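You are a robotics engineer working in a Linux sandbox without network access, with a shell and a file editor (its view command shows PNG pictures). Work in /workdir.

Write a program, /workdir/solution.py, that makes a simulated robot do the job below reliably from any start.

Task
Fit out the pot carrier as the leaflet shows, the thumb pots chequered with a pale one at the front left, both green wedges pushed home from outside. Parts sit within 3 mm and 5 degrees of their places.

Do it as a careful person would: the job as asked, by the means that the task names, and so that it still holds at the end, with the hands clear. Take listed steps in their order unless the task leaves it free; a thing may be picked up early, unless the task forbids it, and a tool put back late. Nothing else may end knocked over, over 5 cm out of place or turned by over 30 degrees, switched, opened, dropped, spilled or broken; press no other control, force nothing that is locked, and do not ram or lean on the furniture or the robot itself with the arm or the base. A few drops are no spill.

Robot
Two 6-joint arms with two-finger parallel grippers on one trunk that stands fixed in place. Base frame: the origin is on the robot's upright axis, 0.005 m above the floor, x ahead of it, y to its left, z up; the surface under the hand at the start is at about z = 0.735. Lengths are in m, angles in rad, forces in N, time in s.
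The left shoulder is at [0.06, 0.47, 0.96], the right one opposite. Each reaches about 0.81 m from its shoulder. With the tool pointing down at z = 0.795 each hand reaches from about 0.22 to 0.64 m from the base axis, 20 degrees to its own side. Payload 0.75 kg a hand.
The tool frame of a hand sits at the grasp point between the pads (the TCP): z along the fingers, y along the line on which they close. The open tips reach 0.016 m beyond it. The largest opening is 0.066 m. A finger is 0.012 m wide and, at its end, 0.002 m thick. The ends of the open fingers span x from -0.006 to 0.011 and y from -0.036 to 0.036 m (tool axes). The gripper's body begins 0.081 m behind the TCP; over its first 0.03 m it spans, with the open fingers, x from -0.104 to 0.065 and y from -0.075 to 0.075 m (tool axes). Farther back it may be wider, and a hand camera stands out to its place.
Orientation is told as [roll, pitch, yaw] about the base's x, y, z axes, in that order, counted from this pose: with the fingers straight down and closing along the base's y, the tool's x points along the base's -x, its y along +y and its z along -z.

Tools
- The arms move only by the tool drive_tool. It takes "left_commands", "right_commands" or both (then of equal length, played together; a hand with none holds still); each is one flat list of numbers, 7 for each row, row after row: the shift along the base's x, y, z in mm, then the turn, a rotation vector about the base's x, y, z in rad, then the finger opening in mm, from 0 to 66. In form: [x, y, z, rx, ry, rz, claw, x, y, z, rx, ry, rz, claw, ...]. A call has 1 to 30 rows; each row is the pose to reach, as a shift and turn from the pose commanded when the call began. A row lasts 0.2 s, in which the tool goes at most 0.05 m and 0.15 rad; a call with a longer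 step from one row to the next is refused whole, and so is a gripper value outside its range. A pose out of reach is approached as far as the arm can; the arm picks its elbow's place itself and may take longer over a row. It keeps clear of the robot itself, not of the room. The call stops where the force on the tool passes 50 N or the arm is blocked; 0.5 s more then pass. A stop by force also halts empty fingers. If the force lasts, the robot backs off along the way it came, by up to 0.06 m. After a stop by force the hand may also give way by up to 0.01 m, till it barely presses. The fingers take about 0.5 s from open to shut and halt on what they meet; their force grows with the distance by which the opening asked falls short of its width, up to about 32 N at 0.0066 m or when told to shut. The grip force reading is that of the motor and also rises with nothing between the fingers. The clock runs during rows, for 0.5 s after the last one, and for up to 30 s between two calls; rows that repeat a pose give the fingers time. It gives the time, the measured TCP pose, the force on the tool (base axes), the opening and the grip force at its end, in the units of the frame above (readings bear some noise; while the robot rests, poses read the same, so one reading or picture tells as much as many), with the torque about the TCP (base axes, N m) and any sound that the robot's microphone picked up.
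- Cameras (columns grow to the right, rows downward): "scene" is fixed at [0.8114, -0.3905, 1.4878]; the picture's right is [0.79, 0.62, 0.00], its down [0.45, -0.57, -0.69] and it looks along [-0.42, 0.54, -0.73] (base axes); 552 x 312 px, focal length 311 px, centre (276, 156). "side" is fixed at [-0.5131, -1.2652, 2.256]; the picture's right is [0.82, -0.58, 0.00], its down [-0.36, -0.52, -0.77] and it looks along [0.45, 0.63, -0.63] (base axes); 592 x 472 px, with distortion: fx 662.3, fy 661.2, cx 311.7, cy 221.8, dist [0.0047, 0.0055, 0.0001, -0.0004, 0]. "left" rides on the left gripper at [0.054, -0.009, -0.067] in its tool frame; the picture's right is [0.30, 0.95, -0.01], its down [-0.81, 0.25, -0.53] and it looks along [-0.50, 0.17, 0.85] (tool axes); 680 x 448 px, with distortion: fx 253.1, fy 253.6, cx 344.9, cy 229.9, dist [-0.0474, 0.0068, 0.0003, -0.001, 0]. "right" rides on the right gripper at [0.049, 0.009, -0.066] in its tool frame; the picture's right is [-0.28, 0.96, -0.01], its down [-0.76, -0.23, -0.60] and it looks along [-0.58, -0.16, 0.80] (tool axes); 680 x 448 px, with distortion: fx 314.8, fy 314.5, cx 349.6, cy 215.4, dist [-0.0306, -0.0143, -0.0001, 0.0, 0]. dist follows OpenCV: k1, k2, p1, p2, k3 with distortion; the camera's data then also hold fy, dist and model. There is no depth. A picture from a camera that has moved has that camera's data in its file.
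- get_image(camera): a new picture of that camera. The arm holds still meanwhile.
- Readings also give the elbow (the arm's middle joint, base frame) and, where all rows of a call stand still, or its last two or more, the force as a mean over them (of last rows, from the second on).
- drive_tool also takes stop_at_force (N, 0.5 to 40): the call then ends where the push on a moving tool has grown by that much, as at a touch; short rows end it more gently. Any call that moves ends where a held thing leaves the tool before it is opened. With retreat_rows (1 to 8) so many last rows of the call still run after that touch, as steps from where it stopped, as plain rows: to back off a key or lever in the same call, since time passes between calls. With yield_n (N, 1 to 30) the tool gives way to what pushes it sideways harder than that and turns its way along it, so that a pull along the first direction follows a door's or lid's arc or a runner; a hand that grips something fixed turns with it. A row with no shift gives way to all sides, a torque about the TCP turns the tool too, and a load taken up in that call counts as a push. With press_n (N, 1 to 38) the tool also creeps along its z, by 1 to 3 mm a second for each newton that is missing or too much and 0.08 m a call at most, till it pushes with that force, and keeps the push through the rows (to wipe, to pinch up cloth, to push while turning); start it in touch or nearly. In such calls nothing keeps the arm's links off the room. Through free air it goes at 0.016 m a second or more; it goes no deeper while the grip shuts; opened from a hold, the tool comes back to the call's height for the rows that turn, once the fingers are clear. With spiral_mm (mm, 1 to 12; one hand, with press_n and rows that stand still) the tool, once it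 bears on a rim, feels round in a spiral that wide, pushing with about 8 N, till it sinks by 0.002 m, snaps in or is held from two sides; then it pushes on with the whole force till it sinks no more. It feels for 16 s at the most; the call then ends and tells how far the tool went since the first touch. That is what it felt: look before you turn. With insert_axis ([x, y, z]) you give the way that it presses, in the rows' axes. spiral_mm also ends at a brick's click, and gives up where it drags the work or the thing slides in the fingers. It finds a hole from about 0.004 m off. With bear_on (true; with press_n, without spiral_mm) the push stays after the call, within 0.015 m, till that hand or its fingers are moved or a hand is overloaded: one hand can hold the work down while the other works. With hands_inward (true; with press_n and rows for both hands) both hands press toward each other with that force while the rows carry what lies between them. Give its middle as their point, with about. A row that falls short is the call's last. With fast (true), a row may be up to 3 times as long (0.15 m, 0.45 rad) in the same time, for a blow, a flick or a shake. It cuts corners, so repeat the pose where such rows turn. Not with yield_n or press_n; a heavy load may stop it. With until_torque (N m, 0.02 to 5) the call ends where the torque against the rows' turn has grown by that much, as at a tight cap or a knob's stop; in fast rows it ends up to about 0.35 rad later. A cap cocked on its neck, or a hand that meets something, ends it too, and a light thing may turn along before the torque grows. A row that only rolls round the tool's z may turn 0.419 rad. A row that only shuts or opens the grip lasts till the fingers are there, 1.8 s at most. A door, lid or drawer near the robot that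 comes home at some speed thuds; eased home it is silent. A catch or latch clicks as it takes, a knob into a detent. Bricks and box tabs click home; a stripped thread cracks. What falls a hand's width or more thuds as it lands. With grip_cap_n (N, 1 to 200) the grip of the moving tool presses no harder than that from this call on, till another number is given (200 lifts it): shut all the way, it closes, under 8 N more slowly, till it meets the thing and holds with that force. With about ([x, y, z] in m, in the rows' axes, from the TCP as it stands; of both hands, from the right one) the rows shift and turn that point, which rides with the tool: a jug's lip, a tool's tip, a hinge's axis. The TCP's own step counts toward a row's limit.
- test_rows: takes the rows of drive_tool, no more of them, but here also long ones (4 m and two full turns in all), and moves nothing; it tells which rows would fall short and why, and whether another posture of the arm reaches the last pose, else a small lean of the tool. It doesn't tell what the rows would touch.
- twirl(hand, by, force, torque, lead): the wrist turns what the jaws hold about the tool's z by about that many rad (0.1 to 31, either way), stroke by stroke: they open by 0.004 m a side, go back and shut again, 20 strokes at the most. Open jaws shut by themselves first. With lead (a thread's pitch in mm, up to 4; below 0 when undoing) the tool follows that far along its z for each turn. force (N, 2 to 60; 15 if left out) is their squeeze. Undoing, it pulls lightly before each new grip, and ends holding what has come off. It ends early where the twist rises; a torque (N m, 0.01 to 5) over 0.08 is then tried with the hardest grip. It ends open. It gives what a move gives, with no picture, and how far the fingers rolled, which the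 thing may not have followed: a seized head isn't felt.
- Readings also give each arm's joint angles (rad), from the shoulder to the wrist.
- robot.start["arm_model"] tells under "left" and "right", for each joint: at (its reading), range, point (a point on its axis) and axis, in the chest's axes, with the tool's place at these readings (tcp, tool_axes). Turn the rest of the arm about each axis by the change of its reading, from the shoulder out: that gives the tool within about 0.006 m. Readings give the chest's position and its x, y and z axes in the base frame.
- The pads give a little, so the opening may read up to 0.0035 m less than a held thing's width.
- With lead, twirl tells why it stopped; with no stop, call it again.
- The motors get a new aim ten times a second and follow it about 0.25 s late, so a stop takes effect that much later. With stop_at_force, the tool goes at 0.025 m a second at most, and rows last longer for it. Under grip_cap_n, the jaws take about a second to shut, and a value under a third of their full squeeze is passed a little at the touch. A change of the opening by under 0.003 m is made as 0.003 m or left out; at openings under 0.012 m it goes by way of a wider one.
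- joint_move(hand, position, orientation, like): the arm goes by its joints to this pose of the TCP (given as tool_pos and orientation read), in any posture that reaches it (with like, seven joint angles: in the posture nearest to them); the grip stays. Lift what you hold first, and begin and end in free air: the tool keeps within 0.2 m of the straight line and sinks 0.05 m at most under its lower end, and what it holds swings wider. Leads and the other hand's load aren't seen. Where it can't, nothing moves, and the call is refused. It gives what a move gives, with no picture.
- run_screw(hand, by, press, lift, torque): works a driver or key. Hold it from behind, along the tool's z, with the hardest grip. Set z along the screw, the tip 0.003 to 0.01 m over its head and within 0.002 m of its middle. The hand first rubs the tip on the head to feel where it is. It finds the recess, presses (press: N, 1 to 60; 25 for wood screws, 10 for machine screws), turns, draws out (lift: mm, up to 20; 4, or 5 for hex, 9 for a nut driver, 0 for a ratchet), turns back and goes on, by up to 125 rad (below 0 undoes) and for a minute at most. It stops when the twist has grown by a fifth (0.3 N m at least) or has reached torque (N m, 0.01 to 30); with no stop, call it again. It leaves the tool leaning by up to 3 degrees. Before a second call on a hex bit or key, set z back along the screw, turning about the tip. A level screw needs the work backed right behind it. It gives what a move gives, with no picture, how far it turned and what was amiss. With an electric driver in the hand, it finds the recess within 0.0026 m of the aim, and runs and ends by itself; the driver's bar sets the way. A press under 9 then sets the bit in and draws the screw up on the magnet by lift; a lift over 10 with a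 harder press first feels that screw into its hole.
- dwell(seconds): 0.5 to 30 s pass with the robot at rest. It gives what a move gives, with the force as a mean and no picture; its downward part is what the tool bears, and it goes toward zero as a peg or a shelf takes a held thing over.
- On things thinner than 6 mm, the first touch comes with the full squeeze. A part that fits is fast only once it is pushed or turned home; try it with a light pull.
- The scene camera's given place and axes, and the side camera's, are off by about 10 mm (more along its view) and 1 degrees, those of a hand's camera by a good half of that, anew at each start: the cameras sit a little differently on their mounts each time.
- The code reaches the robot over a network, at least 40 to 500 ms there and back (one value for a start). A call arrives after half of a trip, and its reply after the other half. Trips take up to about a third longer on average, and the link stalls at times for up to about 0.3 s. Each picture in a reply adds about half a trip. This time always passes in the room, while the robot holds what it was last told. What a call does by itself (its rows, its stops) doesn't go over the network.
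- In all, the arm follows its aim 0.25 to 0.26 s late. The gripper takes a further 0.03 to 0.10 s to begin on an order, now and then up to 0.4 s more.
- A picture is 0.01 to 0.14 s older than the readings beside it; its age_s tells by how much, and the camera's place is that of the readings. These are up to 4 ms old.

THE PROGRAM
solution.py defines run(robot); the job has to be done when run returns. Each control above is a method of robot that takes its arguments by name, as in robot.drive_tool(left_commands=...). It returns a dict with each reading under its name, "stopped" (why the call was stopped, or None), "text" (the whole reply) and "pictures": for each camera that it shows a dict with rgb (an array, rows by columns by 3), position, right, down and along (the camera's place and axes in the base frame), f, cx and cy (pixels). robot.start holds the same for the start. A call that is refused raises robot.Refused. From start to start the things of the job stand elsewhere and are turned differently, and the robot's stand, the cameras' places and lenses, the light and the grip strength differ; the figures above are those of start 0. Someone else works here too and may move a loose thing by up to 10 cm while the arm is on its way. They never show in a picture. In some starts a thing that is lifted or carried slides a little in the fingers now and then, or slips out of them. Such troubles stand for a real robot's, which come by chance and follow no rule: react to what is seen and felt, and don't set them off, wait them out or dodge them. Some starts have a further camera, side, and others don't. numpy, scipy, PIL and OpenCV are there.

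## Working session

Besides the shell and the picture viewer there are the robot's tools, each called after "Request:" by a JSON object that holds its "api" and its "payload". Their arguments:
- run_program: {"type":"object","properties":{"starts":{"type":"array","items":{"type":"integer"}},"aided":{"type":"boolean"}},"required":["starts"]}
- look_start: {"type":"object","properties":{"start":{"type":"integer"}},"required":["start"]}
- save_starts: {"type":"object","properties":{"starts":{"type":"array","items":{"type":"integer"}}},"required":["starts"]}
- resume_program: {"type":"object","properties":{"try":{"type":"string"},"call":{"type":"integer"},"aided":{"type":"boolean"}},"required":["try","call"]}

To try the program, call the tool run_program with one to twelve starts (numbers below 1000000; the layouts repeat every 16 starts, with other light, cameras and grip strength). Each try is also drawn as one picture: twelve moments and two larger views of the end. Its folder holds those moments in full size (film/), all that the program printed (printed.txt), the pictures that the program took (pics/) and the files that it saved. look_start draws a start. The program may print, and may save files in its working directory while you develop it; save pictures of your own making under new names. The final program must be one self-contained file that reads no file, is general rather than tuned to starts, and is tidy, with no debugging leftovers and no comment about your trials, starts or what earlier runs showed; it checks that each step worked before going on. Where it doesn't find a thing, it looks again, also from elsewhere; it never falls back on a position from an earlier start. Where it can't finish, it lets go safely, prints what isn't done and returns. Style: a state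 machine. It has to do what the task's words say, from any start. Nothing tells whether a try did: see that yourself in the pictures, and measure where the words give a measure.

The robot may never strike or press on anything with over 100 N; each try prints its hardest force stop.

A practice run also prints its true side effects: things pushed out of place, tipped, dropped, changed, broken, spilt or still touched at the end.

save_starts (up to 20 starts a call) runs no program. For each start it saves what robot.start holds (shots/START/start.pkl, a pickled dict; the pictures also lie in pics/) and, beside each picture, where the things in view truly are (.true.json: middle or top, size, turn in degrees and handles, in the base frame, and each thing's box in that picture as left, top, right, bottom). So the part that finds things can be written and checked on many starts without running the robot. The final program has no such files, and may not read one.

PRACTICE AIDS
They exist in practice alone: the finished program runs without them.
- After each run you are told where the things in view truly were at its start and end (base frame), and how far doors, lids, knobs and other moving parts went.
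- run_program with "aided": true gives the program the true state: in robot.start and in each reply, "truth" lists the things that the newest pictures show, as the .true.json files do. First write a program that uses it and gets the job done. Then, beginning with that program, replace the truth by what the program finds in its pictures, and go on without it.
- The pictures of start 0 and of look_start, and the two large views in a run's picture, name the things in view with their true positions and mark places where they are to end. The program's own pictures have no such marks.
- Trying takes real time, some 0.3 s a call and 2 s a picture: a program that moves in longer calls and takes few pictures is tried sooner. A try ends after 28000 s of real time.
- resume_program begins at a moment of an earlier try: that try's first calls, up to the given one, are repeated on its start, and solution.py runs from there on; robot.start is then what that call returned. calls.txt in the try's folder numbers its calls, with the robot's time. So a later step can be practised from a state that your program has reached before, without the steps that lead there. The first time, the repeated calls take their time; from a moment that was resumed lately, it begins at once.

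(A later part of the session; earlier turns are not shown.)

```bash
cd /workdir && cat env.sh && ls -la . src dev && wc -l src/*.py
```

```text
export OMP_NUM_THREADS=1 OPENBLAS_NUM_THREADS=1
.:
total 140
drwxr-xr-x  9 agent agent  4096 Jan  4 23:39 .
drwxr-xr-x 22 root  root   4096 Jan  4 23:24 ..
drwxr-xr-x  2 agent agent  4096 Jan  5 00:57 dev
-rw-r--r--  1 agent agent    48 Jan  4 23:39 env.sh
drwxr-xr-x  2 agent agent  4096 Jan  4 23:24 pics
drwxr-xr-x 24 agent agent  4096 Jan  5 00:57 runs
drwxr-xr-x 22 agent agent  4096 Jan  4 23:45 shots
-rw-r--r--  1 agent agent 96857 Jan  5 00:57 solution.py
drwxr-xr-x  2 agent agent  4096 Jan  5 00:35 src
drwxr-xr-x  3 agent agent  4096 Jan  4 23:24 start0
drwxr-xr-x  2 agent agent  4096 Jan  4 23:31 v

dev:
total 13752
drwxr-xr-x 2 agent agent     4096 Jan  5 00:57 .
drwxr-xr-x 9 agent agent     4096 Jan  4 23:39 ..
-rw-r--r-- 1 agent agent     8798 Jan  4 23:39 T3.pkl
-rw-r--r-- 1 agent agent      256 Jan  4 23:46 Xl.npy
-rw-r--r-- 1 agent agent      680 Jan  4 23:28 alltruth.py
-rw-r--r-- 1 agent agent    25513 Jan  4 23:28 alltruth.txt
-rw-r--r-- 1 agent agent     3553 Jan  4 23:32 base0.py
-rw-r--r-- 1 agent agent      322 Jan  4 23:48 build.py
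-rw-r--r-- 1 agent agent     1359 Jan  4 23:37 car1.py
-rw-r--r-- 1 agent agent     1079 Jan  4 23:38 car2.py
-rw-r--r-- 1 agent agent      954 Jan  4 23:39 car3.py
-rw-r--r-- 1 agent agent     1132 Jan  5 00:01 dry.py
-rw-r--r-- 1 agent agent      388 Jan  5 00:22 ed.py
-rw-r--r-- 1 agent agent     1143 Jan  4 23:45 fing1.py
-rw-r--r-- 1 agent agent     1158 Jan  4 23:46 fing2.py
-rw-r--r-- 1 agent agent     2249 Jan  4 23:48 fing3.py
-rw-r--r-- 1 agent agent      829 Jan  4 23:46 grip1.py
-rw-r--r-- 1 agent agent     1637 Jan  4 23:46 grip2.py
-rw-r--r-- 1 agent agent 13720998 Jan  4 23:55 gripviews.pkl
-rw-r--r-- 1 agent agent     3596 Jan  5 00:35 hooks.py
-rw-r--r-- 1 agent agent     1836 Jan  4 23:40 kin1.py
-rw-r--r-- 1 agent agent      607 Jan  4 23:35 ld.py
-rw-r--r-- 1 agent agent    96101 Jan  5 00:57 lib.py
-rw-r--r-- 1 agent agent     5526 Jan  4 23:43 mfit.py
-rw-r--r-- 1 agent agent      530 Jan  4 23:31 mont.py
-rw-r--r-- 1 agent agent      995 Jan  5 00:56 ov.py
-rw-r--r-- 1 agent agent     2231 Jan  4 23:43 parts1.py
-rw-r--r-- 1 agent agent      843 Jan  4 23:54 plot.py
-rw-r--r-- 1 agent agent     2300 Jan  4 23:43 pot1.py
-rw-r--r-- 1 agent agent     1052 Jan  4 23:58 rec.py
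-rw-r--r-- 1 agent agent      801 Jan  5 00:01 rp.py
-rw-r--r-- 1 agent agent     1467 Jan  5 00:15 t_car.py
-rw-r--r-- 1 agent agent     1346 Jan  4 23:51 t_ekf.py
-rw-r--r-- 1 agent agent     1420 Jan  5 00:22 t_find.py
-rw-r--r-- 1 agent agent     1117 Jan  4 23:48 t_fing.py
-rw-r--r-- 1 agent agent      813 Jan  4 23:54 t_force.py
-rw-r--r-- 1 agent agent      654 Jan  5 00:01 t_fric.py
-rw-r--r-- 1 agent agent      970 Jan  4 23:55 t_grip.py
-rw-r--r-- 1 agent agent      910 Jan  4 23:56 t_grip2.py
-rw-r--r-- 1 agent agent     1098 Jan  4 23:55 t_grip3.py
-rw-r--r-- 1 agent agent      997 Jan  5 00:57 t_ik.py
-rw-r--r-- 1 agent agent      847 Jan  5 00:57 t_ik2.py
-rw-r--r-- 1 agent agent      747 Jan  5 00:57 t_ik3.py
-rw-r--r-- 1 agent agent     1088 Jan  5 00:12 t_miss.py
-rw-r--r-- 1 agent agent      500 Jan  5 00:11 t_ov.py
-rw-r--r-- 1 agent agent     1583 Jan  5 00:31 t_plan.py
-rw-r--r-- 1 agent agent      716 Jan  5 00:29 t_scenes.py
-rw-r--r-- 1 agent agent     1048 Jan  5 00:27 t_shade.py
-rw-r--r-- 1 agent agent      343 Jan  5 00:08 t_show.py
-rw-r--r-- 1 agent agent      914 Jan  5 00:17 t_sign.py
-rw-r--r-- 1 agent agent     1332 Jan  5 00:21 t_stand.py
-rw-r--r-- 1 agent agent     1723 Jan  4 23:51 tr.py
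-rw-r--r-- 1 agent agent      515 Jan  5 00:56 tv.py
-rw-r--r-- 1 agent agent      575 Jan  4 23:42 v4.py
-rw-r--r-- 1 agent agent      756 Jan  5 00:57 x_body.py
-rw-r--r-- 1 agent agent     1895 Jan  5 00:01 x_survey.py
-rw-r--r-- 1 agent agent      224 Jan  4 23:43 xr.npy

src:
total 124
drwxr-xr-x 2 agent agent  4096 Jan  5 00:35 .
drwxr-xr-x 9 agent agent  4096 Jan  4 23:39 ..
-rw-r--r-- 1 agent agent  8669 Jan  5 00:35 a_geom.py
-rw-r--r-- 1 agent agent  7994 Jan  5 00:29 b_parts.py
-rw-r--r-- 1 agent agent 13869 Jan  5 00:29 c_vision.py
-rw-r--r-- 1 agent agent 13211 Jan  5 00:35 d_world.py
-rw-r--r-- 1 agent agent 10288 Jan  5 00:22 e_search.py
-rw-r--r-- 1 agent agent  5907 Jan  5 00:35 e_space.py
-rw-r--r-- 1 agent agent  6458 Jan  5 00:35 f_arms.py
-rw-r--r-- 1 agent agent 10968 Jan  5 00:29 g_plan.py
-rw-r--r-- 1 agent agent  5918 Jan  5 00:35 h_eyes.py
-rw-r--r-- 1 agent agent 12819 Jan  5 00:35 i_job.py
  250 src/a_geom.py
  192 src/b_parts.py
  265 src/c_vision.py
  310 src/d_world.py
  189 src/e_search.py
  120 src/e_space.py
  144 src/f_arms.py
  219 src/g_plan.py
  128 src/h_eyes.py
  306 src/i_job.py
 2123 total
```

```bash
cd /workdir && cat src/a_geom.py src/b_parts.py
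```

```text
"""Fits out the pot carrier: dividers, sign, thumb pots, handle and wedges.

Every part has a solid model. The hand cameras fit the edges of these models to
their pictures, which tells where the parts are and where the hands truly are.
A state machine takes the leaflet's steps in order and checks each by sight.
Lengths are in m, except in the drawings of the parts, which are in mm.
"""
import contextlib
import copy
import enum
import functools
import itertools

import cv2
import numpy as np
from scipy import ndimage
from scipy.optimize import least_squares
from scipy.spatial import ConvexHull
from scipy.spatial.transform import Rotation

MM = 0.001
DEG = np.pi / 180
HANDS = ("left", "right")
UP = np.array([0.0, 0.0, 1.0])


# ---------------------------------------------------------------- geometry

def rot_x(a):
    c, s = np.cos(a), np.sin(a)
    return np.array([[1.0, 0, 0], [0, c, -s], [0, s, c]])


def rot_y(a):
    c, s = np.cos(a), np.sin(a)
    return np.array([[c, 0, s], [0, 1.0, 0], [-s, 0, c]])


def rot_z(a):
    c, s = np.cos(a), np.sin(a)
    return np.array([[c, -s, 0], [s, c, 0], [0, 0, 1.0]])


def rot_exp(v):
    return cv2.Rodrigues(np.asarray(v, float))[0]


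def rot_log(rot):
    v = np.array([rot[2, 1] - rot[1, 2], rot[0, 2] - rot[2, 0], rot[1, 0] - rot[0, 1]]) / 2
    s, c = np.linalg.norm(v), (np.trace(rot) - 1) / 2
    if c < -0.99:
        return Rotation.from_matrix(rot).as_rotvec()
    return v if s < 1e-9 else v * np.arctan2(s, c) / s


def pose(place=(0, 0, 0), rot=None):
    out = np.eye(4)
    out[:3, 3] = place
    if rot is not None:
        out[:3, :3] = rot
    return out


def flat_pose(x, y, z, yaw):
    return pose((x, y, z), rot_z(yaw))


QUARTER_TURN, HALF_TURN = flat_pose(0, 0, 0, np.pi / 2), flat_pose(0, 0, 0, np.pi)


def inv(a):
    return pose(-a[:3, :3].T @ a[:3, 3], a[:3, :3].T)


def apply(a, points):
    return np.asarray(points) @ a[:3, :3].T + a[:3, 3]


def shifted(a, by):
    return pose(a[:3, 3] + by, a[:3, :3])


def nudged(a, step):
    """The pose after a shift and a turn, both in its own axes."""
    return a @ pose(step[:3], rot_exp(step[3:]))


def offset(a, b):
    """The shift and turn, in a's axes, that lead from a to b."""
    d = inv(a) @ b
    return np.r_[d[:3, 3], rot_log(d[:3, :3])]


def between(a, b, share):
    return nudged(a, offset(a, b) * share)


def yaw_of(a):
    return np.arctan2(a[1, 0], a[0, 0])


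def tilt_of(a):
    return np.arccos(np.clip(a[2, 2], -1, 1))


def wrap(angle, period=2 * np.pi):
    return (angle + period / 2) % period - period / 2


def unit(v):
    v = np.asarray(v, float)
    return v / (np.linalg.norm(v, axis=-1, keepdims=True) + 1e-12)


def skew(v):
    return np.array([[0, -v[2], v[1]], [v[2], 0, -v[0]], [-v[1], v[0], 0.0]])


def adjoint(a):
    """Carries a small step made in a's own axes over to the outer axes."""
    out = np.zeros((6, 6))
    out[:3, :3] = out[3:, 3:] = a[:3, :3]
    out[:3, 3:] = skew(a[:3, 3]) @ a[:3, :3]
    return out


class Solid:
    """A union of convex pieces, with points along the edges that it shows."""

    def __init__(self, pieces, spacing=1.0, outline_only=False):
        self.outline_only = outline_only
        self.pieces = [np.asarray(p, float) * MM for p in pieces]
        self.corners = np.concatenate(self.pieces)
        self.low, self.high = self.corners.min(0), self.corners.max(0)
        self.middle = (self.low + self.high) / 2
        self.radius = np.linalg.norm(self.corners - self.middle, axis=1).max()
        faces = [self._faces(p) for p in self.pieces]
        most = max(len(f) for f in faces)
        self.planes = np.array([np.r_[f, np.repeat(f[:1], most - len(f), 0)] for f in faces])
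        self._trace_edges(faces, spacing * MM)
        self.outline = np.r_[np.unique(self.corners, axis=0),
                             self.points[(self.rank < spacing / 4) & ~self.hollow]]

    @staticmethod
    def _faces(corners):
        kept = []
        for plane in ConvexHull(corners).equations:
            if not any(plane[:3] @ other[:3] > 0.99999 for other in kept):
                kept.append(plane)
        return np.array(kept)

    def _trace_edges(self, faces, spacing):
        ends, shares, ranks, first = [], [], [], 0
        for corners, planes in zip(self.pieces, faces):
            on = np.abs(corners @ planes[:, :3].T + planes[:, 3]) < 2e-5
            for i, j in itertools.combinations(range(len(corners)), 2):
                length = np.linalg.norm(corners[i] - corners[j])
                if (on[i] & on[j]).sum() >= 2 and length > 1e-4:
                    n = max(1, int(round(length / spacing)))
                    ends += [(first + i, first + j)] * n
                    shares += list((np.arange(n) + 0.5) / n)
                    ranks += list(((np.arange(n) - n // 2) * 0.618034 + 0.3 / n) % 1)
            first += len(corners)
        ends, shares = np.array(ends), np.array(shares)[:, None]
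        a, b = self.corners[ends[:, 0]], self.corners[ends[:, 1]]
        points, along = a + (b - a) * shares, unit(b - a)
        u = unit(np.cross(along, [0.53, 0.37, 0.76]))
        v = np.cross(along, u)
        ring = np.array([np.cos(t) * u + np.sin(t) * v for t in np.arange(24) * np.pi / 12])
        filled = np.array([self.depth(points + r * 0.15 * MM) > -1e-8 for r in ring])
        count = filled.sum(0)
        keep = (count != 12) & (count < 22)
        self.points, self.along = points[keep], along[keep]
        self.outward = unit((ring * ~filled[..., None]).sum(0))[keep]
        self.rank, self.hollow = np.array(ranks)[keep], count[keep] > 12

    def depth(self, points):
        """How deep each point lies in the solid; below zero outside."""
        flat = self.planes.reshape(-1, 4)
        d = (flat[:, :3] @ points.T + flat[:, 3:]).reshape(*self.planes.shape[:2], -1)
        return -d.max(1).min(0)

    def hit(self, eye, points, grown=0.0):
        """The share of the way from the eye to each point at which it enters the solid."""
        out = np.full(len(points), np.inf)
        rays, to_middle = points - eye, self.middle - eye
        reach = self.radius + 3 * grown
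        near = to_middle @ to_middle - (unit(rays) @ to_middle) ** 2 < reach ** 2
        if near.any():
            flat = self.planes.reshape(-1, 4).astype(np.float32)
            shape = (*self.planes.shape[:2], -1)
            start = (flat[:, :3] @ eye + flat[:, 3] - grown).astype(np.float32).reshape(shape)
            slope = (flat[:, :3] @ rays[near].T.astype(np.float32)).reshape(shape)
            slope[slope == 0] = 1e-12
            t = -start / slope
            enter = np.where(slope < 0, t, 0).max(1)
            leave = np.where(slope > 0, t, np.inf).min(1)
            out[near] = np.where((enter < leave) & (leave > 0), enter, np.inf).min(0)
        return out


class Shape:
    """A solid at a pose and a scale."""

    def __init__(self, solid, place, scale=1.0):
        self.solid, self.place, self.scale, self.back = solid, place, scale, inv(place)
        self.middle, self.radius = apply(place, solid.middle * scale), solid.radius * scale

    def own(self, points):
        return apply(self.back, points) / self.scale

    def outline(self):
        return apply(self.place, self.solid.outline * self.scale)

    def corners(self):
        return apply(self.place, self.solid.corners * self.scale)

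    def hides(self, eye, points, grown=0.0):
        return self.solid.hit(self.own(eye), self.own(points), grown) < 1


def clearance(shapes, others, most):
    """The least distance between two groups of shapes, if that is under the given most."""
    for a, b in itertools.product(shapes, others):
        apart = a.middle - b.middle
        if apart @ apart > (a.radius + b.radius + most) ** 2:
            continue
        for one, other in ((a, b), (b, a)):
            low, high = other.solid.low - max(most, 0), other.solid.high + max(most, 0)
            middle = other.own(one.middle)
            if (np.maximum(low - middle, middle - high) > one.radius / other.scale).any():
                break
            points = other.own(one.outline())
            points = points[((points > low) & (points < high)).all(1)]
            if len(points):
                most = min(most, -other.solid.depth(points).max() * other.scale)
    return most


def box(x0, x1, y0, y1, z0, z1):
    return list(itertools.product((x0, x1), (y0, y1), (z0, z1)))


def layer(x0, x1, y0, y1, z):
    return list(itertools.product((x0, x1), (y0, y1), (z,)))


def mirrored(pieces, axis):
    sign = np.where(np.arange(3) == axis, -1, 1)
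    return list(pieces) + [np.asarray(p) * sign for p in pieces]


# ---------------------------------------------------------------- drawings of the parts (mm)

PITCH = 62.0
FLOOR = 7.8
RIM = 39.3
POST_IN, POST_OUT = 129.5, 139.3
SHOULDER_TOP, TENON_TOP = 124.8, 156.5
HANDLE_THICK = 11.8
DIVIDER_HIGH = 29.5
POT_RIM = 62.6
WEDGE_NECK = -5.8
SIGN_SLOT, SIGN_FOOT = -70.25, 0.0
STAND_HIGH, STAND_FLOOR, SIGN_HIGH = 15.7, 4.0, 55.8


def carrier_solid():
    """x runs along the carrier, and the sign's holder is on the front, at -y."""
    quarter = [
        box(0, POST_IN, 62.1, 67.4, FLOOR, RIM),
        box(124.1, POST_IN, 0, 62.1, FLOOR, RIM),
        box(4.75, PITCH - 4.75, 58.2, 62.1, FLOOR, RIM),
        box(PITCH + 4.75, 124.1, 58.2, 62.1, FLOOR, RIM),
        box(120.2, 124.1, 4.75, 58.2, FLOOR, RIM),
        box(POST_IN, POST_OUT, 4.7, 10, 136.4, 147.3),
    ]
    end = [
        box(POST_IN, POST_OUT, -15.8, 15.8, 0, SHOULDER_TOP),
        box(POST_IN, POST_OUT, -10, 10, SHOULDER_TOP, 136.4),
        box(POST_IN, POST_OUT, -10, 10, 147.3, 154.4) + layer(131.4, 137.4, -8, 8, TENON_TOP),
        box(30.9, 39, -73.1, -67.4, 0, RIM),
        box(25.1, 39, -76.9, -73.1, 0, RIM),
    ]
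    bottom = box(-POST_IN, POST_IN, -67.4, 67.4, 0, FLOOR)
    return Solid([bottom] + mirrored(mirrored(quarter, 1) + end, 0))


def long_divider_solid():
    teeth = [box(4.75, PITCH - 4.75, -3.9, 3.9, 14.3, DIVIDER_HIGH),
             box(PITCH + 4.75, 123.2, -3.9, 3.9, 14.3, DIVIDER_HIGH)]
    return Solid([box(-123.2, 123.2, -3.9, 3.9, 0, 14.3)] + mirrored(teeth, 0), 0.7)


def short_divider_solid():
    feet = mirrored([box(4.75, 61.2, -3.9, 3.9, 0, 15.3)], 0)
    return Solid([box(-61.2, 61.2, -3.9, 3.9, 15.3, DIVIDER_HIGH)] + feet, 0.7)


def pot_solid():
    """A tapered square tube with horns and feet; its keyholes look along x."""
    def half(z):
        return 15.3 + 0.086 * z, 16.3 + 0.086 * z

    def end_wall(z, corner=None):
        a, b = half(z)
        return layer(a - 3.5, a, -b if corner is None else b - corner, b, z)

    def side_wall(z, corner=None):
        a, b = half(z)
        return layer(3.5 - a if corner is None else a - corner, a - 3.5, b - 3.5, b, z)

    corner = [end_wall(POT_RIM, 6.7) + end_wall(68.6, 3.0), end_wall(0, 3.0) + end_wall(5, 7.4),
              side_wall(POT_RIM, 10.3) + side_wall(68.6, 5.5),
              side_wall(0, 4.5) + side_wall(5, 7.3)]
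    return Solid(mirrored([end_wall(5) + end_wall(POT_RIM)], 0)
                 + mirrored([side_wall(5) + side_wall(POT_RIM)], 1)
                 + mirrored(mirrored(corner, 0), 1))


def handle_solid():
    end = [box(140.4, 167.6, -16.9, 16.9, 0, HANDLE_THICK)]
    end += mirrored([box(128.4, 140.4, 10.75, 16.9, 0, HANDLE_THICK)], 1)
    return Solid([box(-128.4, 128.4, -16.9, 16.9, 0, HANDLE_THICK)] + mirrored(end, 0))


def wedge_solid():
    """The point is at +x."""
    point = list(itertools.product((21.3,), (-2.1, 2.1), (1.8, 7.0)))
    return Solid([box(-21.3, WEDGE_NECK, -9.8, 9.8, 0, 8.8),
                  box(WEDGE_NECK, 15.3, -3.95, 3.95, 0, 8.8) + point], 0.6)


STAND = box(-47.5, 47.5, -12, 12, 0, STAND_HIGH)
SIGN = np.array(box(-30, 30, -1.95, 1.95, 0, SIGN_HIGH))
SOLIDS = {
    "carrier": carrier_solid(),
    "long divider": long_divider_solid(),
    "short divider": short_divider_solid(),
    "sign": Solid([SIGN], 0.7, outline_only=True),
    "stand": Solid([STAND], outline_only=True),
    "sign in stand": Solid([STAND, SIGN + UP * STAND_FLOOR], outline_only=True),
    "pot": pot_solid(),
    "handle": handle_solid(),
    "wedge": wedge_solid(),
}


# ---------------------------------------------------------------- drawings of the hand (mm)

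TIP, TIP_MIDDLE = 16.1, 4.0
FINGER_END = layer(-0.9, 9.4, 0, 0.5, TIP) + layer(-15.4, 22.9, 4.0, 10, -26)
FINGER = (layer(-1.2, 9.4, 0, 2.5, TIP) + layer(-16, 23, 4, 19, -26) + layer(-25, 31, 6, 26, -48)
          + layer(-25, 31, 6, 26, -80))
FINGERS = {side: Solid([np.array(FINGER) * (1, side, 1)], 4) for side in (1, -1)}
PALM = Solid([box(-35, 30, -75, 75, -102, -79), box(-40, 30, -32, 32, -225, -102),
              box(-106, -40, -24, 24, -150, -95), box(30, 68, -30, 30, -90, -58)], 12)
LINK = Solid([box(-40, 40, -50, 50, -40, 330)], 20)


def finger_ends(gap):
    return Solid(mirrored([np.array(FINGER_END) + (0, gap / MM / 2, 0)], 1))


def finger_shapes(tool, gap):
    return [Shape(solid, shifted(tool, tool[:3, 1] * side * gap / 2))
            for side, solid in FINGERS.items()]


# ---------------------------------------------------------------- arm kinematics

DOWN = np.diag([-1.0, 1.0, -1.0])
UPPER_ARM, UPPER_BEND = np.hypot(0.3, 0.06), np.arctan2(0.06, 0.3)
FOREARM, WRIST_TO_TOOL, FULL_STRETCH = 0.3, 0.1997, 0.601


def read_pose(reply, hand):
    turn = Rotation.from_euler("xyz", reply[hand + "_orientation"]).as_matrix()
    return pose(reply[hand + "_tool_pos"], turn @ DOWN)


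class Chain:
    """Waist, shoulder, elbow and a roll-pitch-roll wrist."""

    def __init__(self, start, hand):
        model = start["arm_model"][hand]
        self.shoulder = np.add(start["chest position"], model["point"][1])
        self.low, self.high = np.array(model["range"])[[0, 1, 3, 4, 5, 6]].T

    def links(self, q):
        """Each joint's axis and a point on it, and the tool's pose."""
        waist = rot_z(q[0])
        fore = waist @ rot_y(q[1] + q[2])
        rolled = fore @ rot_z(q[3])
        tool = rolled @ rot_y(q[4]) @ rot_z(q[5])
        elbow = self.shoulder + waist @ rot_y(q[1] + UPPER_BEND)[:, 2] * UPPER_ARM
        wrist = elbow + fore[:, 2] * FOREARM
        axes = np.array([UP, waist[:, 1], waist[:, 1], fore[:, 2], rolled[:, 1], tool[:, 2]])
        points = np.array([self.shoulder, self.shoulder, elbow, wrist, wrist, wrist])
        return axes, points, pose(wrist + tool[:, 2] * WRIST_TO_TOOL, tool)

    def tool(self, q):
        return self.links(q)[2]

    def joints(self, tool):
        """The angles for a pose; for one out of reach, those of the stretched arm."""
        wrist = tool[:3, 3] - tool[:3, 2] * WRIST_TO_TOOL - self.shoulder
        cos_elbow = (wrist @ wrist - UPPER_ARM ** 2 - FOREARM ** 2) / (2 * UPPER_ARM * FOREARM)
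        elbow = np.arccos(np.clip(cos_elbow, -1, 1))
        waist = np.arctan2(wrist[1], wrist[0])
        upper = (np.arctan2(np.hypot(*wrist[:2]), wrist[2])
                 - np.arctan2(FOREARM * np.sin(elbow), UPPER_ARM + FOREARM * np.cos(elbow)))
        m = (rot_z(waist) @ rot_y(upper + elbow)).T @ tool[:3, :3]
        return np.array([waist, upper - UPPER_BEND, elbow + UPPER_BEND,
                         np.arctan2(m[1, 2], m[0, 2]), np.arccos(np.clip(m[2, 2], -1, 1)),
                         np.arctan2(m[2, 1], -m[2, 0])])

    def stretch(self, tool):
        """How far the wrist is from the shoulder."""
        return np.linalg.norm(tool[..., :3, 3] - tool[..., :3, 2] * WRIST_TO_TOOL - self.shoulder,
                              axis=-1)

    def drawn_in(self, tool, most=FULL_STRETCH):
        wrist = tool[:3, 3] - tool[:3, 2] * WRIST_TO_TOOL - self.shoulder
        return shifted(tool, -unit(wrist) * max(0, np.linalg.norm(wrist) - most))

    def strain(self, tool):
        """Zero for an easy pose, more for an awkward one, infinite for one out of reach."""
        stretch = self.stretch(tool)
        if not 0.19 < stretch < FULL_STRETCH - 0.004:
            return np.inf
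        q = self.joints(tool)
        if ((q < self.low + 0.08) | (q > self.high - 0.08)).any() or q[4] < 0.25 or abs(q[3]) > 2:
            return np.inf
        return ((max(0, stretch - 0.55) / 0.04) ** 2 + (max(0, 0.7 - q[4]) / 0.35) ** 2
                + (max(0, abs(q[5]) - 1.7) / 1.2) ** 2 + (max(0, q[4] - 1.8) / 0.3) ** 2)

    def shapes(self, tool, gap):
        """The fingers, the palm and the forearm."""
        axes, points, _ = self.links(self.joints(tool))
        forearm = np.array([np.cross(axes[2], axes[3]), axes[2], axes[3]]).T
        return finger_shapes(tool, gap) + [Shape(PALM, tool), Shape(LINK, pose(points[2], forearm))]
```

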